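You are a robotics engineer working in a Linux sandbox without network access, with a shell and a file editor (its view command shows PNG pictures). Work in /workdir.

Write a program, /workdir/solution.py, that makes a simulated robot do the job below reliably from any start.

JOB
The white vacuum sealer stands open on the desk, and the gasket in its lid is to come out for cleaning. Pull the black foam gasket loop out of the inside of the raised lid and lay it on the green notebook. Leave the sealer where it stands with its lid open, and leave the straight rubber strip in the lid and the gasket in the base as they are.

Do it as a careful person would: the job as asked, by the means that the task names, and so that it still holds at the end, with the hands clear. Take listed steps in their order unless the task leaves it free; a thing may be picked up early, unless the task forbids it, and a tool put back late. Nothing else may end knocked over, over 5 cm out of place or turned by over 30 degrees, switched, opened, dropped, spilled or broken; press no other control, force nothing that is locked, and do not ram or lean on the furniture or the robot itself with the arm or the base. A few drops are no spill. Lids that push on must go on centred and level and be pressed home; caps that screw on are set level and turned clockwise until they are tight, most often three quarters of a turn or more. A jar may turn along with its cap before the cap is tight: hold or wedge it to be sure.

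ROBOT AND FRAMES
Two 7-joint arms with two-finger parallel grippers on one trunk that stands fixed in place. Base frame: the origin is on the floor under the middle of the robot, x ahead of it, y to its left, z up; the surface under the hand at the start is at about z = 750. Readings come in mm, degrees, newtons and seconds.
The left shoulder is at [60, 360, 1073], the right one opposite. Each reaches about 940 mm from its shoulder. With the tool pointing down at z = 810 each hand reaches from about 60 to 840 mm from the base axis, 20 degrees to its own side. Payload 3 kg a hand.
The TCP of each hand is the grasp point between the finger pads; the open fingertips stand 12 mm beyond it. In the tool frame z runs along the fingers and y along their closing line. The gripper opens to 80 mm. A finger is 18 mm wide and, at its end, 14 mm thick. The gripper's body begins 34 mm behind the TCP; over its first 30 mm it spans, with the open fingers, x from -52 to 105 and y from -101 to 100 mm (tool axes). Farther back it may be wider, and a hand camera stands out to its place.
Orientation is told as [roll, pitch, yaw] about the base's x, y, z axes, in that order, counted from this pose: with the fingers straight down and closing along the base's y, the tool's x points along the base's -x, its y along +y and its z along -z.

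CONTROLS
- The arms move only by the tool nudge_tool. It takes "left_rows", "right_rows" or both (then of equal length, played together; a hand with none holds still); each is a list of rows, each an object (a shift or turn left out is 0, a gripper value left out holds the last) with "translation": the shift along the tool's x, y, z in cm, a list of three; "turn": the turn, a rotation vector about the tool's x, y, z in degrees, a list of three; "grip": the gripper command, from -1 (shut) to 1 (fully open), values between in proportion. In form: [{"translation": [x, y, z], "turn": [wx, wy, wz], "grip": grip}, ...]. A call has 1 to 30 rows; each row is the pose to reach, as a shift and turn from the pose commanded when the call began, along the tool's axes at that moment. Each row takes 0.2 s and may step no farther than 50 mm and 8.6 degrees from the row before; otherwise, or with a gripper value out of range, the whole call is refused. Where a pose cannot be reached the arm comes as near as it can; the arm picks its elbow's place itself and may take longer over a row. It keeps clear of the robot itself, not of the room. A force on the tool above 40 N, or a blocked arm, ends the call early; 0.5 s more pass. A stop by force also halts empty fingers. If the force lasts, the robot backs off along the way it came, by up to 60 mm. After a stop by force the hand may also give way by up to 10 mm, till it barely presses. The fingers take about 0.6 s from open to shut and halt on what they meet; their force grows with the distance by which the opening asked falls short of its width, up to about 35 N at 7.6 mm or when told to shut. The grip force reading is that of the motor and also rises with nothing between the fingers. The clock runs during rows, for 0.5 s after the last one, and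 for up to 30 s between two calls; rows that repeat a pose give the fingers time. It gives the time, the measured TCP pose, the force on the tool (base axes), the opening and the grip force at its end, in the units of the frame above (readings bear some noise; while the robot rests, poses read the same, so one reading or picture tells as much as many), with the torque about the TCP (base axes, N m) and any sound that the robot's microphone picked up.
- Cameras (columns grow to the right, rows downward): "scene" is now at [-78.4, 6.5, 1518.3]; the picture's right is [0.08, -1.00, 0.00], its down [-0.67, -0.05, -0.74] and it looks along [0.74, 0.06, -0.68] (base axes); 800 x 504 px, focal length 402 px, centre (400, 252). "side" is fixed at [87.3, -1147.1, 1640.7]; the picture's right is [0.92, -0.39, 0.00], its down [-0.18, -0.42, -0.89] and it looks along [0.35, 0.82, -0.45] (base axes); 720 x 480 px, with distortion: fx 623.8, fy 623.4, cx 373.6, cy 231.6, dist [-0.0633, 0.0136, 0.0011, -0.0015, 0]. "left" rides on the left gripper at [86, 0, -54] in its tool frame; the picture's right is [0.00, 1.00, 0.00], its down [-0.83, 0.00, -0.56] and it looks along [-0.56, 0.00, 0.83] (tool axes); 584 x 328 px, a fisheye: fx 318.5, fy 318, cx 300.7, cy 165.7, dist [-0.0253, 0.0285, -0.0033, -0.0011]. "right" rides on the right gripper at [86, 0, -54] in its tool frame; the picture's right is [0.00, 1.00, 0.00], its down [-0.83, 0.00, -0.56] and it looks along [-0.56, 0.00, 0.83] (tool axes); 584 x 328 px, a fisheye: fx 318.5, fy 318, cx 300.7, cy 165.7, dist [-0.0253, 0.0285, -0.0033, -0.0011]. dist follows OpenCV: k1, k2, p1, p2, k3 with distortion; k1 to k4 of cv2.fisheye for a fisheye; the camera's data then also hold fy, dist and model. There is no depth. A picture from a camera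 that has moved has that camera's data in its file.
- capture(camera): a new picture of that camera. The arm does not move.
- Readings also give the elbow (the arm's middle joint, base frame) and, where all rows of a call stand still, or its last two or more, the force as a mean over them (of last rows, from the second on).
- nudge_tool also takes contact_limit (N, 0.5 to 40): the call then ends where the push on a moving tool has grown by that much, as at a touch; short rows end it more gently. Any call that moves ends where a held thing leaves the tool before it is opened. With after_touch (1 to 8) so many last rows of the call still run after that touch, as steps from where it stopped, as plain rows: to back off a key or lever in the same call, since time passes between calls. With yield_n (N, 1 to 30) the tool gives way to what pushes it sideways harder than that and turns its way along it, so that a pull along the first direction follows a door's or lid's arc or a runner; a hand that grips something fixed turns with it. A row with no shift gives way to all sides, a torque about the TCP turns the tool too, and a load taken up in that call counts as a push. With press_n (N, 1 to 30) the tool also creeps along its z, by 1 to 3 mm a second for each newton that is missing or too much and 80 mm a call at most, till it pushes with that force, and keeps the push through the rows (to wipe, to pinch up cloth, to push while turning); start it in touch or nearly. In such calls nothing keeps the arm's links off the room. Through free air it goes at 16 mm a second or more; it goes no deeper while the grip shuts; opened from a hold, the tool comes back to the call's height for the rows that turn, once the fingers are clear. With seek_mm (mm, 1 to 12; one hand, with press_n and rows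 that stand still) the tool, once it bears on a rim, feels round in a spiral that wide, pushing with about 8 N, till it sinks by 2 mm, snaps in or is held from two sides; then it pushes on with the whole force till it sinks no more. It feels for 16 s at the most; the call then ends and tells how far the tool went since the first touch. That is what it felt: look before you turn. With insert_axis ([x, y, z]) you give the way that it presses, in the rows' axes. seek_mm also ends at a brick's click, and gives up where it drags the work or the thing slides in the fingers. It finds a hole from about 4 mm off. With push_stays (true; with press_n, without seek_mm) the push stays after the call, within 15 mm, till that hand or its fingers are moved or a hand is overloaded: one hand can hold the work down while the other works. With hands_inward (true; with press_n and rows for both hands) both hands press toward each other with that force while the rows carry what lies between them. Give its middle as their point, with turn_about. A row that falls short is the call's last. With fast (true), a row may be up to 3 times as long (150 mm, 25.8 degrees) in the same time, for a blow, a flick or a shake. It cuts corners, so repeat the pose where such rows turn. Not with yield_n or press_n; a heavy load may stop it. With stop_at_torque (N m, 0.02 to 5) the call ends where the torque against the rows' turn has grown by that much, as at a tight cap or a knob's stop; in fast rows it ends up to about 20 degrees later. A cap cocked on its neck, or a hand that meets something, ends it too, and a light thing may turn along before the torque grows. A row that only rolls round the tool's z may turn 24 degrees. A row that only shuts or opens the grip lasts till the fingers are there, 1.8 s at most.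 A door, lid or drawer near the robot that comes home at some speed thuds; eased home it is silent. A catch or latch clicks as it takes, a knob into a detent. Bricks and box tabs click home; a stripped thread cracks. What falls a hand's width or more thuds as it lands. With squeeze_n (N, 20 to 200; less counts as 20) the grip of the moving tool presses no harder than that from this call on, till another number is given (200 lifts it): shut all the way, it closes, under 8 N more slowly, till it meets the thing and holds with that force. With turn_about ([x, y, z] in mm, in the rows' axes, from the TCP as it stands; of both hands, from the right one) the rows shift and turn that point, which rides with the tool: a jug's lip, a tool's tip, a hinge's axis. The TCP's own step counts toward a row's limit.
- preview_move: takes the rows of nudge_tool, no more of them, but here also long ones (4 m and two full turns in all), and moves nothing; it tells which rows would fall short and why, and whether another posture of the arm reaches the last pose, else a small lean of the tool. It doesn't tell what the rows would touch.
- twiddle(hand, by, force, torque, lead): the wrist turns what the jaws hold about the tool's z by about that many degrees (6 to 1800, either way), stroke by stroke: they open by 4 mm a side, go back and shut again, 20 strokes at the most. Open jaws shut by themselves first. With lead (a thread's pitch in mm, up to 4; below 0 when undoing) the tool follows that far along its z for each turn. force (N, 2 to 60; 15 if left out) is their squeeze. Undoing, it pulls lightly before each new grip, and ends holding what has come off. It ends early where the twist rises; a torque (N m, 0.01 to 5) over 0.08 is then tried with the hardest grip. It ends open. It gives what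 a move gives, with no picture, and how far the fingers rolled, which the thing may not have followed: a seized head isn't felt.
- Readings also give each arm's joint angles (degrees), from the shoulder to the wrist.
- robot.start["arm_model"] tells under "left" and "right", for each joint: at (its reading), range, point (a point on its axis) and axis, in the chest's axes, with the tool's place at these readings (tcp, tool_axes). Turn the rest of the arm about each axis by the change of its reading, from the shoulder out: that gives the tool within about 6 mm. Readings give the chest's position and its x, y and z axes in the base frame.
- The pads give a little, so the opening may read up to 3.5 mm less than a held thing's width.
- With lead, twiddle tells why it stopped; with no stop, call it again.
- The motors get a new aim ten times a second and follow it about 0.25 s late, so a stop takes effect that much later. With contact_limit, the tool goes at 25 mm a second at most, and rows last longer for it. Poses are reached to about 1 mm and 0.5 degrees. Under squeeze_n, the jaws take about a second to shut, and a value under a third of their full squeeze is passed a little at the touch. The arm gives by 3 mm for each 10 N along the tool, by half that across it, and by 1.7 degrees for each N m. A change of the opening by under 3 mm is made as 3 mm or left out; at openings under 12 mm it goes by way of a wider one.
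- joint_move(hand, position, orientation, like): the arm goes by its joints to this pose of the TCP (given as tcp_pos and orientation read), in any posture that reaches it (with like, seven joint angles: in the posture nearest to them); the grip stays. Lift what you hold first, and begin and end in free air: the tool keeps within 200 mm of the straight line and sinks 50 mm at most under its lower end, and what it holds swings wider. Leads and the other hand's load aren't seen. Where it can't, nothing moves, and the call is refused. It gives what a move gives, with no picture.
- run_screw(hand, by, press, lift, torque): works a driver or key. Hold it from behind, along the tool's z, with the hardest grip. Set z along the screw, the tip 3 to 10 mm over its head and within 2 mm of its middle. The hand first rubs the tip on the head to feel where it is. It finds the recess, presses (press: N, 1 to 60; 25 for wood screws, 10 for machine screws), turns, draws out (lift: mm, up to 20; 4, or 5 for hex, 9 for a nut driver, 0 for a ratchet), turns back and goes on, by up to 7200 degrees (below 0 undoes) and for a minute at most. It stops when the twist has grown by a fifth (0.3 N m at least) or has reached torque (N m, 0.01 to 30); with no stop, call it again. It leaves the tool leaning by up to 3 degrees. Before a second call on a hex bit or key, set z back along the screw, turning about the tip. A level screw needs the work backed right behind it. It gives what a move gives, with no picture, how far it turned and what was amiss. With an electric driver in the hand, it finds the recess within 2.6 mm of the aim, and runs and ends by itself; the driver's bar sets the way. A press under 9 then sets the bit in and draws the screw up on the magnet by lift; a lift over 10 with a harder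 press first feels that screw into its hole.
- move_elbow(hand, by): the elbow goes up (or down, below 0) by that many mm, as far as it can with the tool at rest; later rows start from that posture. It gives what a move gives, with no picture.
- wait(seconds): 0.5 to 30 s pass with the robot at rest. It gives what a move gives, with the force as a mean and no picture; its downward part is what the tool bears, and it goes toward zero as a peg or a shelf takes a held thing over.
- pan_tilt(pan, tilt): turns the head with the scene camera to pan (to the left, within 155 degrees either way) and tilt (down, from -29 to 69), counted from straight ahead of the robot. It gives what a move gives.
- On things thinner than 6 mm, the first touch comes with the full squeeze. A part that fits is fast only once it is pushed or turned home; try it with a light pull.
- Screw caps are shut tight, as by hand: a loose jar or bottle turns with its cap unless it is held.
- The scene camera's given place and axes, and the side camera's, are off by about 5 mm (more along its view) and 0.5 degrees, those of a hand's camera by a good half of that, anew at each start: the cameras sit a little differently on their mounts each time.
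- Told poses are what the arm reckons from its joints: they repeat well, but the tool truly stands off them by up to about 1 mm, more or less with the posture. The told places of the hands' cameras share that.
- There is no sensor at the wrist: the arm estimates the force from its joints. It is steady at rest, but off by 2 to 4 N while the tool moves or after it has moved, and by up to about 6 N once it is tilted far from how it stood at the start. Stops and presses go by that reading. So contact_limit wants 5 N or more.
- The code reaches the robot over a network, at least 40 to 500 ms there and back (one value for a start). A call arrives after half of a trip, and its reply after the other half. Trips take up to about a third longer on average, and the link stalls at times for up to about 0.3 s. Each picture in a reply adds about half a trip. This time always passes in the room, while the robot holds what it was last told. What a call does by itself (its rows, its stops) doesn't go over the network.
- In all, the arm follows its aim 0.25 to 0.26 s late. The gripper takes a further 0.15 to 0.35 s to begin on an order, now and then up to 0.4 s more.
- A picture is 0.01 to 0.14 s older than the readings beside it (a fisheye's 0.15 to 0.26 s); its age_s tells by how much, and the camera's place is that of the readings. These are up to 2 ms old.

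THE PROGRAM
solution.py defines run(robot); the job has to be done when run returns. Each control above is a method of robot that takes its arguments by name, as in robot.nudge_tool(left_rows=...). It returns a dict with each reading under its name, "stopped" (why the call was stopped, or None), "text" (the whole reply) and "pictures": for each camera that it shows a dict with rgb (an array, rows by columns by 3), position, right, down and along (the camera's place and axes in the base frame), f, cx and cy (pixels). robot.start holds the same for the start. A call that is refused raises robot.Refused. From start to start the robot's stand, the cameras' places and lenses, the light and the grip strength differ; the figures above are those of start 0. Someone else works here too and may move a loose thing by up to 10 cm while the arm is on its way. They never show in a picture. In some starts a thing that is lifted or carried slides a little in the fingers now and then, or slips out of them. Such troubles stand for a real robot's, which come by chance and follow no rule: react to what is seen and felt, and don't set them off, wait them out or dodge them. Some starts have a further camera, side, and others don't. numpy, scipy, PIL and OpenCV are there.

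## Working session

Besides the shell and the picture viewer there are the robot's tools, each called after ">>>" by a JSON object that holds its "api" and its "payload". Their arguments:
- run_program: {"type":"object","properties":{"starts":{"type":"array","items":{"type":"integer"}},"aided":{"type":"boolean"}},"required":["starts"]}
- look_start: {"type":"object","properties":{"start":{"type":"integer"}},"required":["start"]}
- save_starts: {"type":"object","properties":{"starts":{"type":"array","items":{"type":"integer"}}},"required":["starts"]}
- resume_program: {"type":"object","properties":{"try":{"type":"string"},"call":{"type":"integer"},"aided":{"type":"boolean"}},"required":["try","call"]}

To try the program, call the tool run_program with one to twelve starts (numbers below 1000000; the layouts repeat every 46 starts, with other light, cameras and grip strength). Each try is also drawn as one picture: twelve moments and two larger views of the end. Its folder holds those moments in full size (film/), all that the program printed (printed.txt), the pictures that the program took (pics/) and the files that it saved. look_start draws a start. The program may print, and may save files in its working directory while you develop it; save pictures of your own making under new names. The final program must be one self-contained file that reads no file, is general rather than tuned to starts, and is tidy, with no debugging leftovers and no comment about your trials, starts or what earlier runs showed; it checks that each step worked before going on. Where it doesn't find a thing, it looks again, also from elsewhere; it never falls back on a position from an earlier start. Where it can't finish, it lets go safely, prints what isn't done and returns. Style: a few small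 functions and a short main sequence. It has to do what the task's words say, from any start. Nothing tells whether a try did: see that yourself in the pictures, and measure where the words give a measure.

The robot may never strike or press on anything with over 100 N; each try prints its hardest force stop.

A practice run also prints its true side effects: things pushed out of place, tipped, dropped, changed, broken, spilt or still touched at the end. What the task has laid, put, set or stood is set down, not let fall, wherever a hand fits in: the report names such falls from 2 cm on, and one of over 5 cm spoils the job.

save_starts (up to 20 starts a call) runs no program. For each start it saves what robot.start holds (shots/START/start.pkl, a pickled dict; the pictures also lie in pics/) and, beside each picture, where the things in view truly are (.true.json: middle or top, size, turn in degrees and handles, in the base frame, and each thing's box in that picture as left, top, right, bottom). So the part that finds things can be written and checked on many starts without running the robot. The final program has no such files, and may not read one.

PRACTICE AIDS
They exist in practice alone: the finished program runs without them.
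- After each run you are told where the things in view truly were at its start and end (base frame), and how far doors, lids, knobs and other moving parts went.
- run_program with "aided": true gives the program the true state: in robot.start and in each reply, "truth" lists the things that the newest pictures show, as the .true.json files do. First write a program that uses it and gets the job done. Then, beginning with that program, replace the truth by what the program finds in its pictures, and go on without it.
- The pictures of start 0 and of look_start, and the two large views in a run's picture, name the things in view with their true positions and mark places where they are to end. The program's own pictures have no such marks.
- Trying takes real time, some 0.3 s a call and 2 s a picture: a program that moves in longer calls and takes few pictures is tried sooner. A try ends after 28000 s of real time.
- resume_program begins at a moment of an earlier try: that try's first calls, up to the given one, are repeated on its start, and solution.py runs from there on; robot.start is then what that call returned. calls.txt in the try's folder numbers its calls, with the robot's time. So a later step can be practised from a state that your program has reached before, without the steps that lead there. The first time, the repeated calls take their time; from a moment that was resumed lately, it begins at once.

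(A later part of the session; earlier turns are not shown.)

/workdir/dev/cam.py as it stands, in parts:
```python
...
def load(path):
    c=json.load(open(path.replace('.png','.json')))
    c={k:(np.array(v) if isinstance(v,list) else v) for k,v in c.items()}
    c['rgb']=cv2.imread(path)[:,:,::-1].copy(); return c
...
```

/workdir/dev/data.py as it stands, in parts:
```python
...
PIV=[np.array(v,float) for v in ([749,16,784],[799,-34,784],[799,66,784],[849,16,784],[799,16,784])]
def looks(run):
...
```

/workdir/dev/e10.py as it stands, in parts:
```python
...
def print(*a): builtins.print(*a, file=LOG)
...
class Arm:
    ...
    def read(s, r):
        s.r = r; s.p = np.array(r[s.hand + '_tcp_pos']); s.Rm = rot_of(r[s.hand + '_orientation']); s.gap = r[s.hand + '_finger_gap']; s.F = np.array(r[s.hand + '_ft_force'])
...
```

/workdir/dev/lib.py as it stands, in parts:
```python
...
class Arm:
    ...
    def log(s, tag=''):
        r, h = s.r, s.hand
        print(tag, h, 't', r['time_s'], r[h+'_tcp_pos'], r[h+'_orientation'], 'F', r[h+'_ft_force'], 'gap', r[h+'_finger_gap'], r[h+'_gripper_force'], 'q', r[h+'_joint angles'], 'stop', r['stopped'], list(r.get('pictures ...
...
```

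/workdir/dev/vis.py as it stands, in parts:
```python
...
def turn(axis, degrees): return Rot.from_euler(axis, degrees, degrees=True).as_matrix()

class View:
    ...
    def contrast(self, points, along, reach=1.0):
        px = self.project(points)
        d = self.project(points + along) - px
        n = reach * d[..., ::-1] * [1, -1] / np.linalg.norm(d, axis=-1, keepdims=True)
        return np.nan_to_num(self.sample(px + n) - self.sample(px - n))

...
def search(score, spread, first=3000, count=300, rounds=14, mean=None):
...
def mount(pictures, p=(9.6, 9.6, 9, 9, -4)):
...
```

```bash
cd /workdir && ls && ls dev runs && cat dev/e10.py && cat dev/vis.py && cat dev/data.py
```

```text
dev
pics
runs
shots
solution.py
start0
dev:
cam.py
data.py
e1.py
e10.py
e2.py
e3.py
e4.py
e5.py
e6.py
e7.py
e8.py
e9.py
fing.py
fing2.py
kin.py
lib.py
mont.py
vis.py

runs:
004_start0
005_start0
006_start0
007_start0
008_start0
009_start0
010_start0
011_start0
012_start0
013_start0
014_start0
015_start0
015_start1
015_start2
015_start3
016_start0
016_start1
016_start2
016_start3
017_start4
017_start5
017_start6
017_start7
017_start8
017_start9
import numpy as np, cv2
from scipy.spatial.transform import Rotation as Rot
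LOG = open('log.txt', 'w', buffering=1)
import builtins
def print(*a): builtins.print(*a, file=LOG)
DOWN = np.diag([-1.0, 1.0, -1.0]); UP = np.array([0, 0, 1.0])
def rot_of(rpy): return Rot.from_euler('xyz', rpy, degrees=True).as_matrix() @ DOWN
def turn(axes, *deg): return Rot.from_euler(axes, deg if len(deg) > 1 else deg[0], degrees=True).as_matrix()
def truth(r, name):
    for x in r.get('truth', []):
        if x['name'] == name: return x
def show(r, names=('upper foam gasket','vacuum sealer','sealer lid','notebook','rubber sealing strip')):
    print('     T', [(t['name'][:8], t['centre'], t.get('yaw', t.get('now')), t.get('tilt')) for t in r.get('truth', []) if t['name'] in names])
class Arm:
    def __init__(s, robot, hand):
        s.robot, s.hand = robot, hand; s.read(robot.start); s.aim, s.R = s.p, s.Rm
    def read(s, r):
        s.r = r; s.p = np.array(r[s.hand + '_tcp_pos']); s.Rm = rot_of(r[s.hand + '_orientation']); s.gap = r[s.hand + '_finger_gap']; s.F = np.array(r[s.hand + '_ft_force'])
    def move(s, p, R=None, step=30, deg=7, gap=None, **kw):
        R = s.R if R is None else R; p = np.asarray(p, float)
        d = s.R.T @ (p - s.aim) / 10; w = Rot.from_matrix(s.R.T @ R).as_rotvec(degrees=True)
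        n = int(min(30, max(1, np.ceil(np.linalg.norm(d) * 10 / step), np.ceil(np.linalg.norm(w) / deg))))
        g = {} if gap is None else dict(grip=gap / 40 - 1)
        s.read(s.robot.nudge_tool(**{s.hand + '_rows': [dict(translation=(d * k / n).tolist(), turn=(w * k / n).tolist(), **g) for k in range(1, n + 1)]}, **kw))
        err = s.p - p
        if s.r['stopped']: s.aim, s.R = s.p, s.Rm
        elif np.linalg.norm(s.F) < 4.5: s.aim, s.R = (p + s.p) / 2, Rot.from_matrix([R, s.Rm]).mean().as_matrix()
        else: s.aim, s.R = p, R
        print(s.hand, s.r['time_s'], 'err', np.round(err, 1), 'F', s.F, 'gap', s.gap, s.r[s.hand + '_gripper_force'], 'q', np.round(s.r[s.hand + '_joint angles']), s.r['stopped'])
    def jmove(s, p, R, like):
        s.read(s.robot.joint_move(hand=s.hand, position=p.tolist(), orientation=Rot.from_matrix(R @ DOWN).as_euler('xyz', degrees=True).tolist(), like=like)); s.aim, s.R = p, R
        print('J', s.hand, np.round(s.p - p, 1), np.round(s.r[s.hand + '_joint angles']), s.r['stopped'])
    def grip(s, gap):
        s.read(s.robot.nudge_tool(**{s.hand + '_rows': [dict(grip=gap / 40 - 1)] * 3})); print('G', s.gap, s.r[s.hand + '_gripper_force'], s.F)
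    def look(s, tag):
        s.read(s.robot.wait(seconds=0.5)); r = s.robot.capture(camera=s.hand); print('LOOK', tag, s.gap, s.p.tolist(), s.r[s.hand + '_orientation']); show(r); return r
def sealer(r):
    t = truth(r, 'sealer lid'); print(t); a = np.array(t['axis']); a = a * np.sign(a[1]); yaw = np.degrees(np.arctan2(-a[0], a[1])); yaw = 7.6 if abs(yaw - 7.6) < 0.4 else yaw
    return np.array(t['pivot']), turn('z', yaw)
EDGE = np.array([-9, 0, 12.])
def run(robot):
    L, A = Arm(robot, 'left'), Arm(robot, 'right')
    show(robot.start)
    L.move([450, 400, 1050], rot_of([0, 0, 0])); A.move([450, -400, 1050], rot_of([0, 0, 0]))
    robot.pan_tilt(pan=0, tilt=42)
    r = robot.capture(camera='scene'); show(r); o, B = sealer(r)
    H0 = turn('y', -47) @ np.array([[0, 1, 0], [1, 0, 0], [0, 0, -1.]])
    heel = np.array([0, -44, 12.])
    def hat(n, u, w): return o + B @ np.array([n, u, w]) - B @ H0 @ heel, B @ H0
    L.jmove(*hat(-130, 10, 110), like=[20, 55, 10, 78, -90, 30, 15])
    L.move(*hat(-120, 10, 100)); r = L.look('L1')
    if truth(r, 'sealer lid'): o, B = sealer(r)
    L.move(*hat(-75, 10, 30), gap=60); r = L.look('L2')
    L.move(*hat(-52.3, 10, 4), step=8); L.move(*hat(-52.3, 10, -1), step=2)
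    L.read(robot.nudge_tool(left_rows=[dict()] * 10, press_n=20, push_stays=True, insert_axis=(L.R.T @ -UP).tolist()))
    print('heel', np.round(B.T @ (L.p + L.Rm @ heel - o), 1), L.F, L.gap); L.look('L3')
    F = B @ turn('y', 10)
    G0 = turn('x', 32) @ turn('y', -48) @ DOWN
    def at(n, t=0): return o + F @ (np.array([n, -142.8, 19]) + t * turn('x', 32)[:, 2]) - F @ G0 @ EDGE, F @ G0
    def where(tag): print('  >>', tag, np.round(F.T @ (A.p + A.Rm @ EDGE - o), 1), np.round(F.T @ A.F, 1), A.gap); show(A.r, ('upper foam gasket', 'sealer lid'))
    p, R = at(-90); A.jmove(p + 90 * UP, R, like=[35, 50, -25, 95, 125, 28, -75])
    A.move(*at(-55, 35), gap=9); A.look('R1')
    A.move(*at(-25, 25)); A.look('R2')
    A.move(*at(-10, 4), step=10); A.move(*at(-3), step=4); where('pre'); A.look('R3')
    A.move(*at(5), step=2, contact_limit=6); where('in'); A.look('R4')
    A.grip(0); where('shut')
    Gc = A.Rm.T @ (o + F @ np.array([4.5, 0, 25]) - A.p); GR = A.Rm.T @ F
    for n in (3, 1, -1, -3, -6, -9, -15):
        A.move(*at(n), step=2); where(n)
    A.look('R5')
    if A.gap < 1: return
    L.aim, L.R = L.p, L.Rm
    L.move(*hat(-56, 10, 8), step=4); L.move(*hat(-130, 60, 130)); show(L.r)
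    p, R = at(-110); A.move(p + 5 * UP, R, step=20); A.look('R6')
    r = robot.capture(camera='scene'); show(r)
    book = np.array(truth(r, 'notebook')['centre']) if truth(r, 'notebook') else o + [-259, -136, -28]
    book[2] = 761
    psi = np.radians(27)
    u = np.array([np.cos(psi), np.sin(psi), 0]); R2 = np.array([-UP, u, np.cross(-UP, u)]).T @ GR.T
    def over(h): return book + UP * (3 + h) - R2 @ Gc
    A.move(over(30), R2, step=20, deg=5); A.look('R7'); show(robot.capture(camera='scene'))
    A.move(over(1), R2, step=6); A.look('R8')
    A.grip(10); A.look('R9')
    A.move(over(60), R2, step=10); A.look('R10')
    A.move(over(220) + [0, -200, 0], R2, gap=80); L.move([450, 400, 1050]); show(robot.capture(camera='scene'))
import numpy as np, cv2
from scipy.ndimage import map_coordinates
from scipy.spatial.transform import Rotation as Rot

def turn(axis, degrees): return Rot.from_euler(axis, degrees, degrees=True).as_matrix()

class View:
    def __init__(self, picture, origin=None, axes=None):
        self.lens = picture; self.rgb = picture['rgb']
        self.origin = np.array(picture['position'], float) if origin is None else origin
        self.axes = np.array([picture[k] for k in ('right', 'down', 'along')], float).T if axes is None else axes
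        grey = self.rgb.astype(np.float32).mean(axis=2)
        self.shade = cv2.GaussianBlur(grey, (0, 0), 0.8) / (cv2.GaussianBlur(grey, (0, 0), 8) + 10)
    def project(self, points):
        q = (points - self.origin) @ self.axes
        xy = q[..., :2] / np.maximum(q[..., 2:], 1e-3)
        if self.lens.get('model') == 'fisheye':
            r = np.linalg.norm(q[..., :2], axis=-1, keepdims=True) + 1e-9
            a = np.arctan2(r, q[..., 2:])
            xy = q[..., :2] / r * a * np.polyval([*self.lens['dist'][::-1], 1], a * a)
        return xy * [self.lens['f'], self.lens.get('fy', self.lens['f'])] + [self.lens['cx'], self.lens['cy']]
    def sample(self, px, image=None):
        return map_coordinates(self.shade if image is None else image, [px[..., 1], px[..., 0]], order=1, cval=np.nan)
    def contrast(self, points, along, reach=1.0):
        px = self.project(points)
        d = self.project(points + along) - px
        n = reach * d[..., ::-1] * [1, -1] / np.linalg.norm(d, axis=-1, keepdims=True)
        return np.nan_to_num(self.sample(px + n) - self.sample(px - n))

def outline(corners, spacing):
    """Points along a polyline and their directions; dark on the right"""
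    pts, dirs = [], []
    for a, b in zip(np.array(corners[:-1], float), np.array(corners[1:], float)):
        length = np.linalg.norm(b - a); n = max(1, round(length / spacing))
        pts += [a + (b - a) * (k + .5) / n for k in range(n)]; dirs += [(b - a) / length] * n
    return np.array([pts, dirs])

def search(score, spread, first=3000, count=300, rounds=14, mean=None):
    rng = np.random.default_rng(0)
    mean = np.zeros(len(spread)) if mean is None else mean; cov = np.diag(np.square(spread))
    for k in range(rounds):
        trials = rng.multivariate_normal(mean, cov, count if k else first)
        s = np.concatenate([score(t) for t in np.array_split(trials, max(1, len(trials) // 300))])
        best = trials[np.argsort(s)[-30:]]
        cov = np.cov(best.T) * 1.5 + np.outer(best.mean(0) - mean, best.mean(0) - mean) * (k > 0) * .5; mean = best.mean(0)
    return mean, score(mean[None])[0]

def moved(x, pts):
    R = Rot.from_rotvec(x[:, 3:6], degrees=True).as_matrix()
    return pts[0] @ R.transpose(0, 2, 1) + x[:, None, :3], pts[1] @ R.transpose(0, 2, 1)

def finger_edges(gap, p=(9.6, 9.6, 9, 9, -4)):
    h = gap / 2
    a = [(9, h + p[0], p[4] + 1), (9, h + p[1], 10.5)]; b = [(-7.5, h + p[3], p[4]), (8, h + p[2], p[4])]
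    m = lambda l: [(x, -y, z) for x, y, z in l[::-1]]
    return np.concatenate([outline(l, 1) for l in (a[::-1], b[::-1], m(a)[::-1], m(b)[::-1])], axis=1)
AX = np.array([[0, 1, 0], [-.8269, 0, -.5624], [-.5624, 0, .8269]]).T; CAM = np.array([86, 0, -54.5])
def mount(pictures, p=(9.6, 9.6, 9, 9, -4)):
    views = [(View(pic, np.zeros(3), AX), finger_edges(gap, p)) for pic, gap in pictures]
    for v, e in views: e[0] -= CAM
    sig = np.array([2.5, 2.5, 2.5, .3, .3, .3])
    def score(x): return np.mean([v.contrast(*moved(x, e)).mean(-1) for v, e in views], axis=0) - 0.0005 * np.square(x / sig).sum(-1)
    x, s = search(score, sig * 1.2, first=6000, rounds=20)
    R = Rot.from_rotvec(x[3:], degrees=True).as_matrix()
    return CAM - R.T @ x[:3], R.T @ AX, x, s
import sys,json,glob,re,numpy as np,cv2
sys.path.insert(0,'/workdir/dev')
from vis import *
from cam import load
from lib import rot_of
np.set_printoptions(precision=2,suppress=True,linewidth=200)
PIV=[np.array(v,float) for v in ([749,16,784],[799,-34,784],[799,66,784],[849,16,784],[799,16,784])]
def looks(run):
    out={}
    ls=[l for l in open(f'/workdir/runs/{run}/log.txt') if l.startswith('LOOK')]
    pics=sorted(glob.glob(f'/workdir/runs/{run}/pics/*_left.png')+glob.glob(f'/workdir/runs/{run}/pics/*_right.png'))
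    M={h:mount([(load(f'/workdir/runs/{run}/pics/000_{h}.png'),80)]) for h in ('left','right')}
    for l,f in zip(ls,pics[2:]):
        p,r=[np.array(eval(x)) for x in re.findall(r'\[[^\]]*\]',l)]; R=rot_of(r); m=M['left' if 'left' in f else 'right']
        v=View(load(f),p+R@m[0],R@m[1]); v.gap=float(l.split()[2]); v.tcp=p; v.R=R; v.mount=m; v.file=f
        out[l.split()[1]]=v
    return out
def ortho(v,o,ex,ey,xs,ys):
    m=v.project(o+xs[None,:,None]*ex+ys[:,None,None]*ey).astype(np.float32)
    return cv2.remap(v.rgb,m[...,0],m[...,1],cv2.INTER_CUBIC)
def gam(i,g=0.55): return (255*(i/255.)**g).astype(np.uint8)
```

```bash
cd /workdir && cat dev/cam.py dev/mont.py && ls runs/016_start0/pics && head -c 3000 runs/016_start0/log.txt && python dev/mont.py /tmp/v/m.png 1 2 0 runs/016_start0/pics/*_scene.png
```

```text
import json,cv2,numpy as np
from scipy.spatial.transform import Rotation as Rot
def load(path):
    c=json.load(open(path.replace('.png','.json')))
    c={k:(np.array(v) if isinstance(v,list) else v) for k,v in c.items()}
    c['rgb']=cv2.imread(path)[:,:,::-1].copy(); return c
def project(c,P):
    Q=(np.asarray(P,float)-c['position'])@np.array([c['right'],c['down'],c['along']]).T
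    if c.get('model')=='fisheye':
        r=np.hypot(Q[...,0],Q[...,1])+1e-9; t=np.arctan2(r,Q[...,2]); k=c['dist']
        s=t*(1+k[0]*t**2+k[1]*t**4+k[2]*t**6+k[3]*t**8)/r
        x,y=Q[...,0]*s,Q[...,1]*s
    else:
        x,y=Q[...,0]/Q[...,2],Q[...,1]/Q[...,2]
        if 'dist' in c:
            k1,k2,p1,p2,k3=c['dist']; r2=x*x+y*y; g=1+k1*r2+k2*r2*r2+k3*r2**3
            x,y=x*g+2*p1*x*y+p2*(r2+2*x*x),y*g+p1*(r2+2*y*y)+2*p2*x*y
    return np.stack([c['cx']+c['f']*x,c['cy']+c.get('fy',c['f'])*y],-1)
def ray(c,px):
    px=np.asarray(px,float)
    x,y=(px[...,0]-c['cx'])/c['f'],(px[...,1]-c['cy'])/c.get('fy',c['f'])
    if c.get('model')=='fisheye':
        d=np.hypot(x,y)+1e-9;t=d.copy();k=c['dist']
        for _ in range(10): t=d/(1+k[0]*t**2+k[1]*t**4+k[2]*t**6+k[3]*t**8)
        v=np.stack([x/d*np.sin(t),y/d*np.sin(t),np.cos(t)],-1)
    else: v=np.stack([x,y,np.ones_like(x)],-1)
    v=v@np.array([c['right'],c['down'],c['along']]); return v/np.linalg.norm(v,axis=-1,keepdims=True)
def ortho(c,o,ex,ey,xs,ys):
    P=o+xs[None,:,None]*ex+ys[:,None,None]*ey
    m=project(c,P).astype(np.float32)
    return cv2.remap(c['rgb'],m[...,0],m[...,1],cv2.INTER_CUBIC)
def tri(obs):
    A=np.zeros((3,3));b=np.zeros(3)
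    for c,px in obs:
        d=ray(c,px);M=np.eye(3)-np.outer(d,d);A+=M;b+=M@c['position']
    p=np.linalg.solve(A,b)
    return p,[np.round(project(c,p)-px,1) for c,px in obs]
YAW=np.radians(7.6)
N=np.array([np.cos(YAW),np.sin(YAW),0]);U=np.array([-np.sin(YAW),np.cos(YAW),0]);W=np.array([0,0,1.])
def gam(i,g=0.55): return (255*(i/255.)**g).astype(np.uint8)
import sys,cv2,numpy as np
# mont.py out scale cols rot files...
out,scale,cols,rot=sys.argv[1],float(sys.argv[2]),int(sys.argv[3]),int(sys.argv[4])
ims=[]
for f in sys.argv[5:]:
    i=cv2.imread(f)
    if rot: i=np.ascontiguousarray(np.rot90(i,rot))
    i=cv2.resize(i,None,fx=scale,fy=scale,interpolation=cv2.INTER_CUBIC if scale>1 else cv2.INTER_AREA)
    cv2.putText(i,'/'.join(f.split('/')[-3::2]),(5,15),0,0.5,(0,255,255),1)
    ims.append(i)
H=max(i.shape[0] for i in ims);W=max(i.shape[1] for i in ims)
ims=[cv2.copyMakeBorder(i,0,H-i.shape[0],0,W-i.shape[1],0) for i in ims]
while len(ims)%cols: ims.append(np.zeros_like(ims[0]))
cv2.imwrite(out,np.vstack([np.hstack(ims[r:r+cols]) for r in range(0,len(ims),cols)]))
000_left.json
000_left.png
000_right.json
000_right.png
000_scene.json
000_scene.png
000_side.json
000_side.png
005_scene.json
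005_scene.png
010_left.json
010_left.png
013_left.json
013_left.png
020_left.json
020_left.png
025_right.json
025_right.png
028_right.json
028_right.png
033_right.json
033_right.png
037_right.json
037_right.png
049_right.json
049_right.png
055_right.json
055_right.png
056_scene.json
056_scene.png
060_right.json
060_right.png
061_scene.json
061_scene.png
064_right.json
064_right.png
068_right.json
068_right.png
072_right.json
072_right.png
076_scene.json
076_scene.png
     T [('sealer l', [763.0, 18.0, 815.0], 93.0, None)]
left 1.9 err [0.2 0.3 0.3] F [-0.1  0.1  0.6] gap 80.2 0.2 q [  0. -26.  -6. 148.  -3.  58.  -4.] None
right 4.5 err [-0.9  0.5 -0.5] F [-0.9  1.   0. ] gap 80.2 0.0 q [  3. -26.  -9. 148.  -4.  58.  -2.] None
     T [('sealer l', [763.0, 18.0, 815.0], 93.0, None)]
{'name': 'sealer lid', 'centre': [763.0, 18.0, 815.0], 'handles': [[762.0, 17.0, 846.0]], 'moves': 'turns', 'axis': [-0.13, 0.99, 0.0], 'pivot': [749.0, 16.0, 784.0], 'now': 93.0, 'shut_open': [0.0, 93.0]}
J left [-0.2  0.1  0. ] [ 25.  25.   9. 113. -86.  31.  23.] None
left 10.4 err [ 0.3 -0.2 -0.3] F [-1.4  0.6 -1.5] gap 80.2 0.1 q [ 24.  27.   9. 111. -87.  31.  24.] None
LOOK L1 80.2 [650.3, 13.1, 924.3] [46.9, -0.1, -82.5]
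     T [('sealer l', [763.0, 18.0, 815.0], 93.0, None), ('rubber s', [754.0, 17.0, 829.0], -82.0, 87), ('upper fo', [754.0, 16.0, 809.0], -82.0, 87), ('vacuum s', [720.0, 12.0, 768.0], -82.0, 0)]
{'name': 'sealer lid', 'centre': [763.0, 18.0, 815.0], 'handles': [[762.0, 17.0, 846.0]], 'moves': 'turns', 'axis': [-0.13, 0.99, 0.0], 'pivot': [749.0, 16.0, 784.0], 'now': 93.0, 'shut_open': [0.0, 93.0]}
left 13.5 err [0.1 0.2 0.2] F [-1.5  0.5 -1.6] gap 60.0 0.0 q [ 24.  39.   6. 100. -94.  29.  28.] None
LOOK L2 60.0 [694.4, 19.2, 854.9] [47.2, 0.0, -82.3]
     T [('sealer l', [763.0, 18.0, 815.0], 93.0, None), ('rubber s', [754.0, 17.0, 829.0], -82.0, 87), ('upper fo', [754.0, 16.0, 809.0], -82.0, 87), ('vacuum s', [720.0, 12.0, 768.0], -82.0, 0)]
left 17.1 err [0.  0.2 0.2] F [-0.5  3.   0.1] gap 60.0 0.0 q [ 24.  45.   5.  95. -94.  28.  28.] None
left 18.5 err [ 0.2 -0.2  0.5] F [-2.6  1.6  0.8] gap 60.0 0.1 q [ 24.  46.   5.  94. -95.  28.  28.] None
heel [-53.7   9.7  -1.9] [-7.2  4.1 19.7] 58.1
LOOK L3 58.1 [716.0, 21.3, 822.2] [46.4, 0.1, -82.4]
     T [('sealer l', [764.0, 18.0, 814.0], 98.4, None), ('upper fo', [755.0, 16.0, 809.0], -82.0, 83), ('rubber s', [757.0, 17.0, 829.0], -82.0, 83), ('vacuum s', [719.0, 12.0, 768.0], -82.0, 1)]
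J right [-0.3  0.4  0.1] [ 46.  26. -24. 117. 116.  18. -73.] None
right 28.8 err [-0.3 -0.2  0.3] F [-1.  -1.5  0.1] gap 9.9 0.0 q [ 43.  39. -26. 108. 120.  25. -74.] None
LOOK R1 9.9 [710.4, -152.8, 845.4] [37.2, -30.1, -19.5]
     T [('sealer l', [765.0, 18.0, 814.0], 98.8, None), ('upper fo', [755.0, 16.0, 809.0], -82.0, 82), ('rubber s', [757.0, 17.0, 829.0], -82.0, 82), ('vacuum s', [719.0, 12.0, 768.0], -82.0, 1)]
right 31.8 err [-0.3  0.3  0.2] F [-0.7  0.7 -2. ] gap 9.9 0.1 q [ 42.  44. -25. 101. 117.  24. -70.] None
LOOK R2 9.9 [737.3, -143.3, 831.7] [37.2, -30.1, -19.5]
     T [('sealer l', [765.0, 18.0, 814.0], 98.9, None), ('upper fo', [755.0, 16.0, 809.0], -82.0, 82), ('rubber s', [757.0, 17.0, 829.0], -82.0, 82), ('vacuum s', [719.0, 12.0, 768.0], -82.0, 1)]
right 35.7 err [ 0.3  0.3 -0.1] F [-2.4 -1.5 -0.9] gap 9.9 0.0 q [ 41.  49. -24.  96. 120.  24. -70.] None
right 36.9 err [ 0.2 -0.5 -0.2] F [-0.3 -1.9 -0.5] gap 9.9 0.1 q [ 41.  50. -24.  95. 119. 
```

```bash
cd /workdir && P=runs/016_start0/pics; python dev/mont.py /tmp/v/m2.png 1.3 2 0 $P/010_left.png $P/013_left.png $P/025_right.png $P/028_right.png $P/033_right.png $P/049_right.png; cat $P/005_scene.json; cat $P/010_left.json
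```

```text
{"position": [-77.8, 0.0, 1519.0], "right": [0.0003, -1.0, 0.0], "down": [-0.6694, -0.0002, -0.7429], "along": [0.7429, 0.0002, -0.6694], "f": 402.1, "cx": 400.0, "cy": 252.0, "age_s": 0.042}{"position": [598.5, 93.5, 961.4], "right": [0.6772, 0.0903, 0.7303], "down": [-0.2997, -0.8725, 0.3858], "along": [0.6719, -0.4802, -0.5639], "f": 318.5, "cx": 300.7, "cy": 165.7, "fy": 318.0, "dist": [-0.0253, 0.0285, -0.0033, -0.0011], "model": "fisheye", "age_s": 0.198}
```

View /tmp/v/m.png

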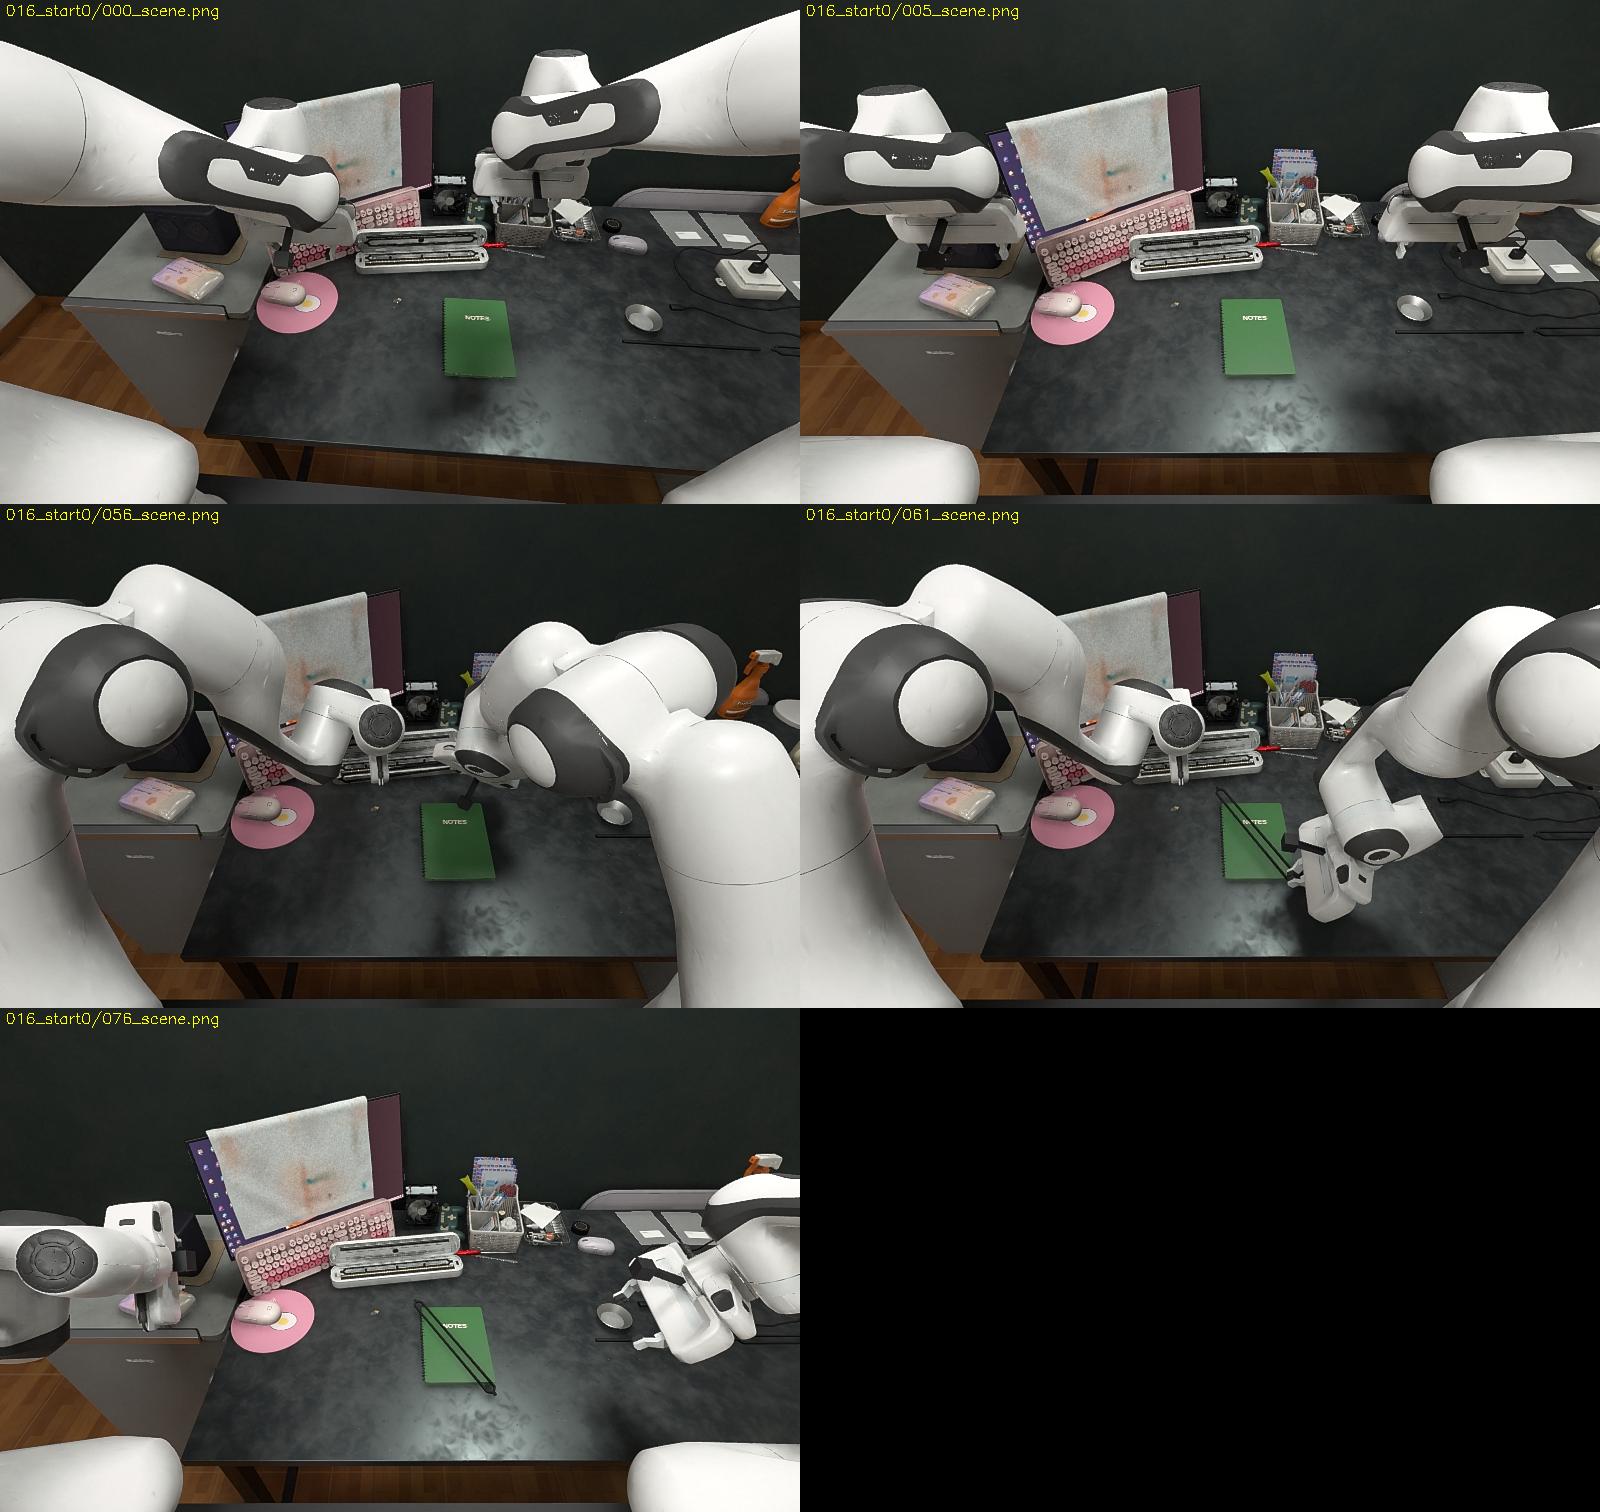

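View /tmp/v/m2.png

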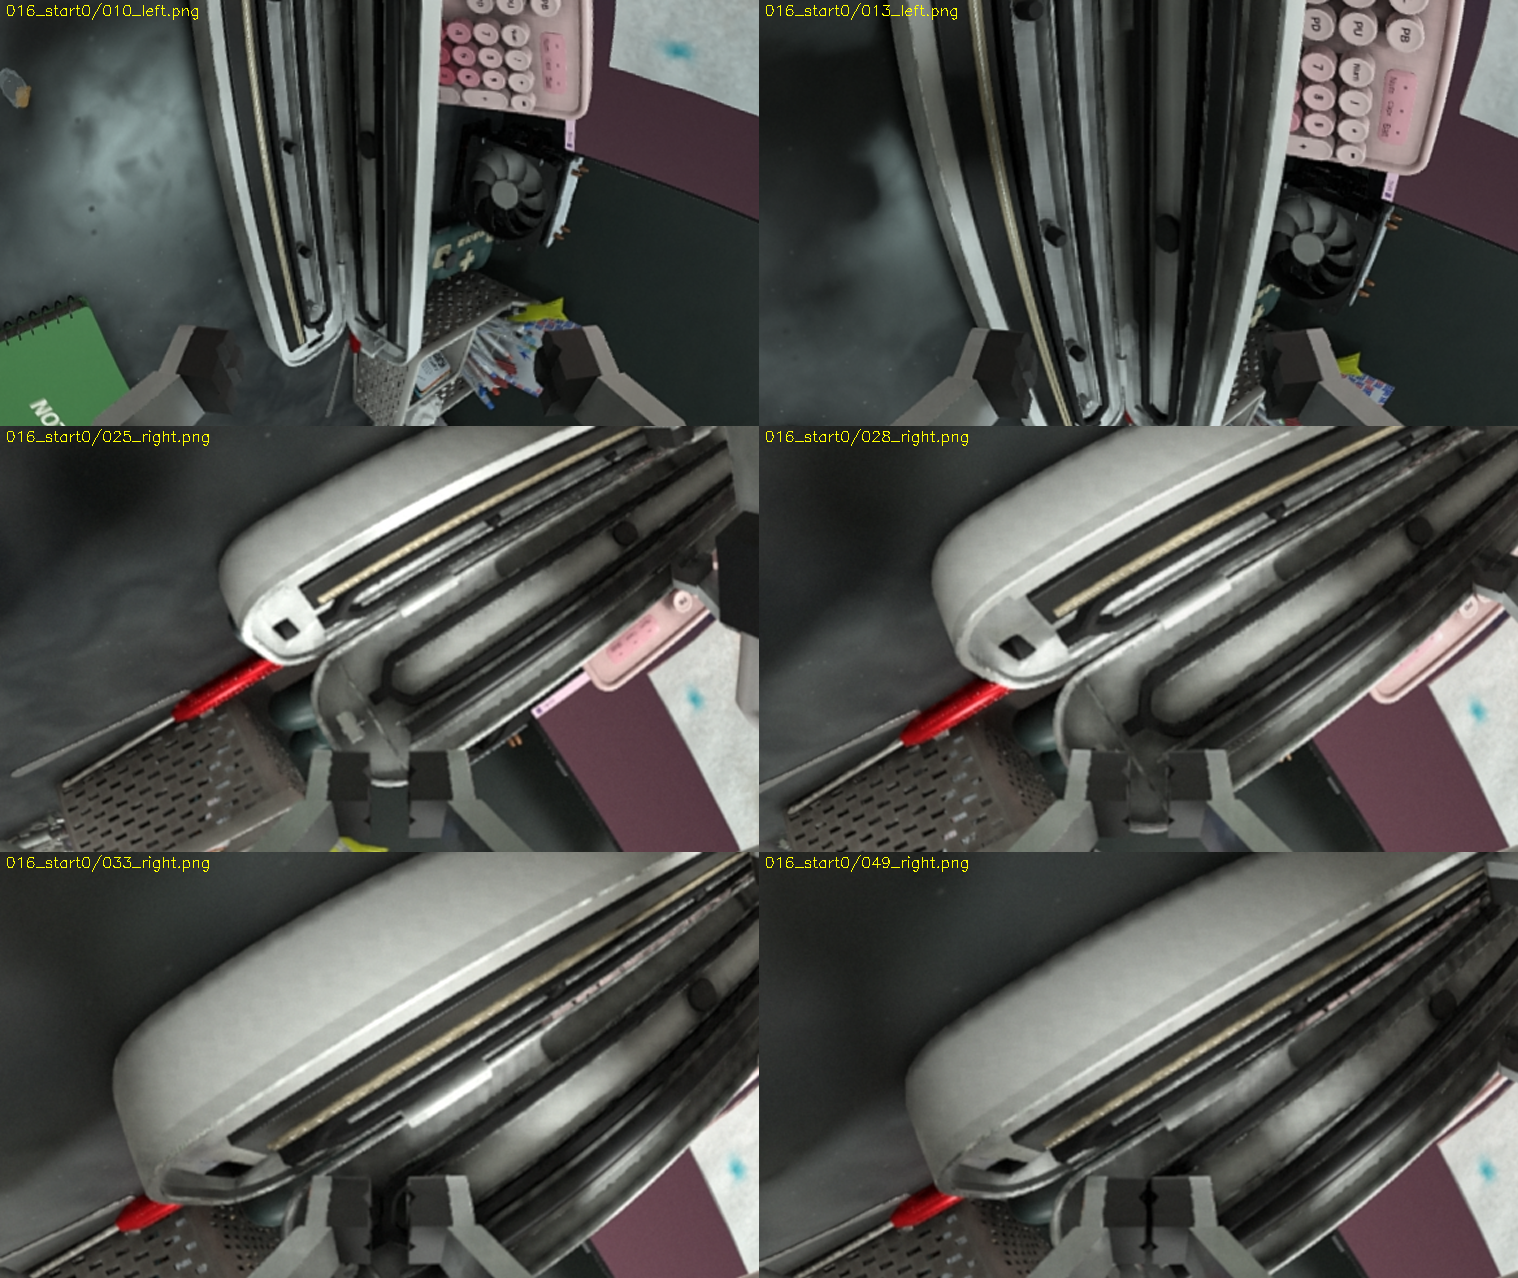

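```bash
cd /workdir && cat > dev/cache.py <<'E'
import pickle,glob,re
from data import *
out={}
for run in [f'016_start{i}' for i in range(4)]+[f'017_start{i}' for i in range(4,10)]:
    v=looks(run); s=int(run.split('start')[1])
    sc=sorted(glob.glob(f'/workdir/runs/{run}/pics/*_scene.png'))
    for k,f in enumerate(sc): v[f'S{k}']=View(load(f))
    out[s]=v
    txt=open(f'/workdir/runs/{run}/log.txt').read()
    print(s,[re.search(r'LOOK '+t+r'.*\n(.*)',txt).group(1)[7:150] for t in ('R2',)], v['R1'].mount[2], v['L1'].mount[2])
pickle.dump(out,open('/tmp/v/views.pkl','wb'))
E
mkdir -p /tmp/v; cd dev && python cache.py
```

```text
0 ["[('sealer l', [765.0, 18.0, 814.0], 98.9, None), ('upper fo', [755.0, 16.0, 809.0], -82.0, 82), ('rubber s', [757.0, 17.0, 829.0], -82.0, 82), "] [-1.69 -0.44  2.32  0.24 -0.07 -0.12] [ 0.23 -0.9  -2.96 -0.14  0.02  0.04]
1 ["[('sealer l', [815.0, -32.0, 814.0], 99.6, None), ('upper fo', [806.0, -33.0, 809.0], -82.0, 81), ('rubber s', [808.0, -33.0, 829.0], -82.0, 81"] [-1.82 -0.37  5.82  0.08 -0.13 -0.06] [ 0.71 -1.45 -0.56 -0.05 -0.28  0.12]
2 ["[('sealer l', [815.0, 68.0, 814.0], 99.1, None), ('upper fo', [805.0, 67.0, 809.0], -82.0, 82), ('rubber s', [808.0, 67.0, 829.0], -82.0, 82), "] [ 1.09 -0.73 -3.68 -0.04 -0.13  0.11] [-0.27 -1.16 -0.94  0.18 -0.16  0.16]
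3 ["[('sealer l', [864.0, 18.0, 814.0], 97.9, None), ('upper fo', [855.0, 16.0, 809.0], -82.0, 83), ('rubber s', [857.0, 17.0, 829.0], -82.0, 83), "] [ 1.37  0.15 -2.95  0.19 -0.18 -0.23] [-6.28  2.91  3.31  0.32 -0.19 -0.15]
4 ["[('sealer l', [815.0, 18.0, 814.0], 98.2, None), ('upper fo', [805.0, 17.0, 809.0], -82.0, 82), ('rubber s', [807.0, 17.0, 829.0], -82.0, 82), "] [ 0.69  5.02 -2.15 -0.21 -0.33  0.12] [ 0.19 -1.3   1.73 -0.01  0.02  0.15]
5 ["[('sealer l', [765.0, 18.0, 814.0], 99.1, None), ('upper fo', [755.0, 17.0, 809.0], -82.0, 82), ('rubber s', [758.0, 17.0, 829.0], -82.0, 82), "] [-0.88 -1.54  2.27  0.27  0.04 -0.02] [-3.66  0.53  3.47 -0.13 -0.14 -0.17]
6 ["[('sealer l', [815.0, -32.0, 814.0], 99.0, None), ('upper fo', [805.0, -33.0, 809.0], -82.0, 82), ('rubber s', [808.0, -33.0, 829.0], -82.0, 82"] [ 0.12  1.6   0.22  0.42 -0.05 -0.07] [ 2.62 -1.22 -5.07 -0.27 -0.13 -0.38]
7 ["[('sealer l', [815.0, 68.0, 814.0], 98.8, None), ('upper fo', [805.0, 67.0, 809.0], -82.0, 82), ('rubber s', [807.0, 67.0, 829.0], -82.0, 82), "] [-2.63 -1.91 -1.03 -0.11 -0.16 -0.  ] [-0.45  0.03  0.63 -0.05  0.07  0.09]
8 ["[('sealer l', [865.0, 18.0, 814.0], 99.1, None), ('upper fo', [855.0, 17.0, 809.0], -82.0, 82), ('rubber s', [858.0, 17.0, 829.0], -82.0, 82), "] [ 0.01 -0.54  2.73  0.02 -0.    0.19] [-1.33 -2.51  0.11  0.03 -0.28  0.3 ]
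9 ["[('sealer l', [815.0, 18.0, 814.0], 98.8, None), ('upper fo', [805.0, 17.0, 809.0], -82.0, 82), ('rubber s', [808.0, 17.0, 829.0], -82.0, 82), "] [-0.81 -2.38  2.29 -0.27 -0.27  0.3 ] [-2.93  1.69  7.29  0.14 -0.22 -0.03]
```

```bash
cd /workdir/dev && cat > model.py <<'E'
import pickle
from data import *
D=pickle.load(open('/tmp/v/views.pkl','rb'))
def line(n,w,half,above): # dark above/behind
    s=1 if above else -1
    return [(n,-s*half,w),(n,s*half,w)]
def mirror(l): return [(n,-u,w) for n,u,w in l[::-1]]
BASE={
 'foot':line(-63,-32,155,0),
 'heater':line(-60.5,-.5,150,1),
 'gold_n':line(-46.5,-2,145,0),
 'gold_f':line(-42,-1.5,145,1),
 'near_f':line(-32,-3,135,0),
 'far_n':line(-17,-5,135,1),
 'far_f':line(-12,-2.5,135,0),
}
LID={
 'low_lo':line(1.5,24.5-12.7,136,1),
 'low_hi':line(5,24.5-8.1,136,0),
 'up_lo':line(1.5,24.5+8.1,136,1),
 'up_hi':line(5,24.5+12.7,136,0),
 'strip_lo':line(1.5,40.5,145,1),
 'strip_hi':line(3,47.5,145,0),
 'rim':line(1,60.5,155,0),
}
def pose(s,lid=93,tilt=0):
    B=turn('z',7.6)@turn('y',tilt); return PIV[s%5],B,B@turn('y',lid-90)
def world(e,o,R): return e[0]@R.T+o,e[1]@R.T
if __name__=='__main__':
  import matplotlib
E
cat > t1.py <<'E'
from model import *
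def col(a):
    a=np.clip(a/0.5,-1,1); return np.stack([np.clip(-a,0,1),np.abs(a)*.5,np.clip(a,0,1)],-1)*255
rows=[]
for part,ns,ws in (('b',np.arange(-75,5,.25),np.arange(10,-40,-.25)),('l',np.arange(-15,35,.25),np.arange(70,0,-.25))):
  ims=[]
  for tag in ('S1','L1','L2','R1','R2'):
    acc=0
    for s in D:
        v=D[s][tag]
        o,B,F=pose(s) if tag[0]!='R' else pose(s,99,1)
        R=B if part=='b' else F
        us=np.linspace(-130,-20,8) if tag[0]=='R' else np.linspace(-60,60,8)
        P=np.stack(np.meshgrid(ns,ws,us,indexing='xy'),-1)[...,[0,2,1]]
        acc=acc+v.contrast(P@R.T+o,R[:,1]).mean(-1)/10
    im=col(acc).astype(np.uint8)
    for l in (BASE if part=='b' else LID).values():
        cv2.circle(im,(int((l[0][0]-ns[0])*4),int((ws[0]-l[0][2])*4)),3,(0,255,0),1)
    ims.append(cv2.copyMakeBorder(im,0,2,0,2,0,value=(255,255,255)))
  rows.append(np.hstack(ims))
W=max(r.shape[1] for r in rows)
cv2.imwrite('/tmp/v/m.png',np.vstack([cv2.copyMakeBorder(r,0,0,0,W-r.shape[1],0) for r in rows]))
E
python t1.py
```

```text
(no output)
```

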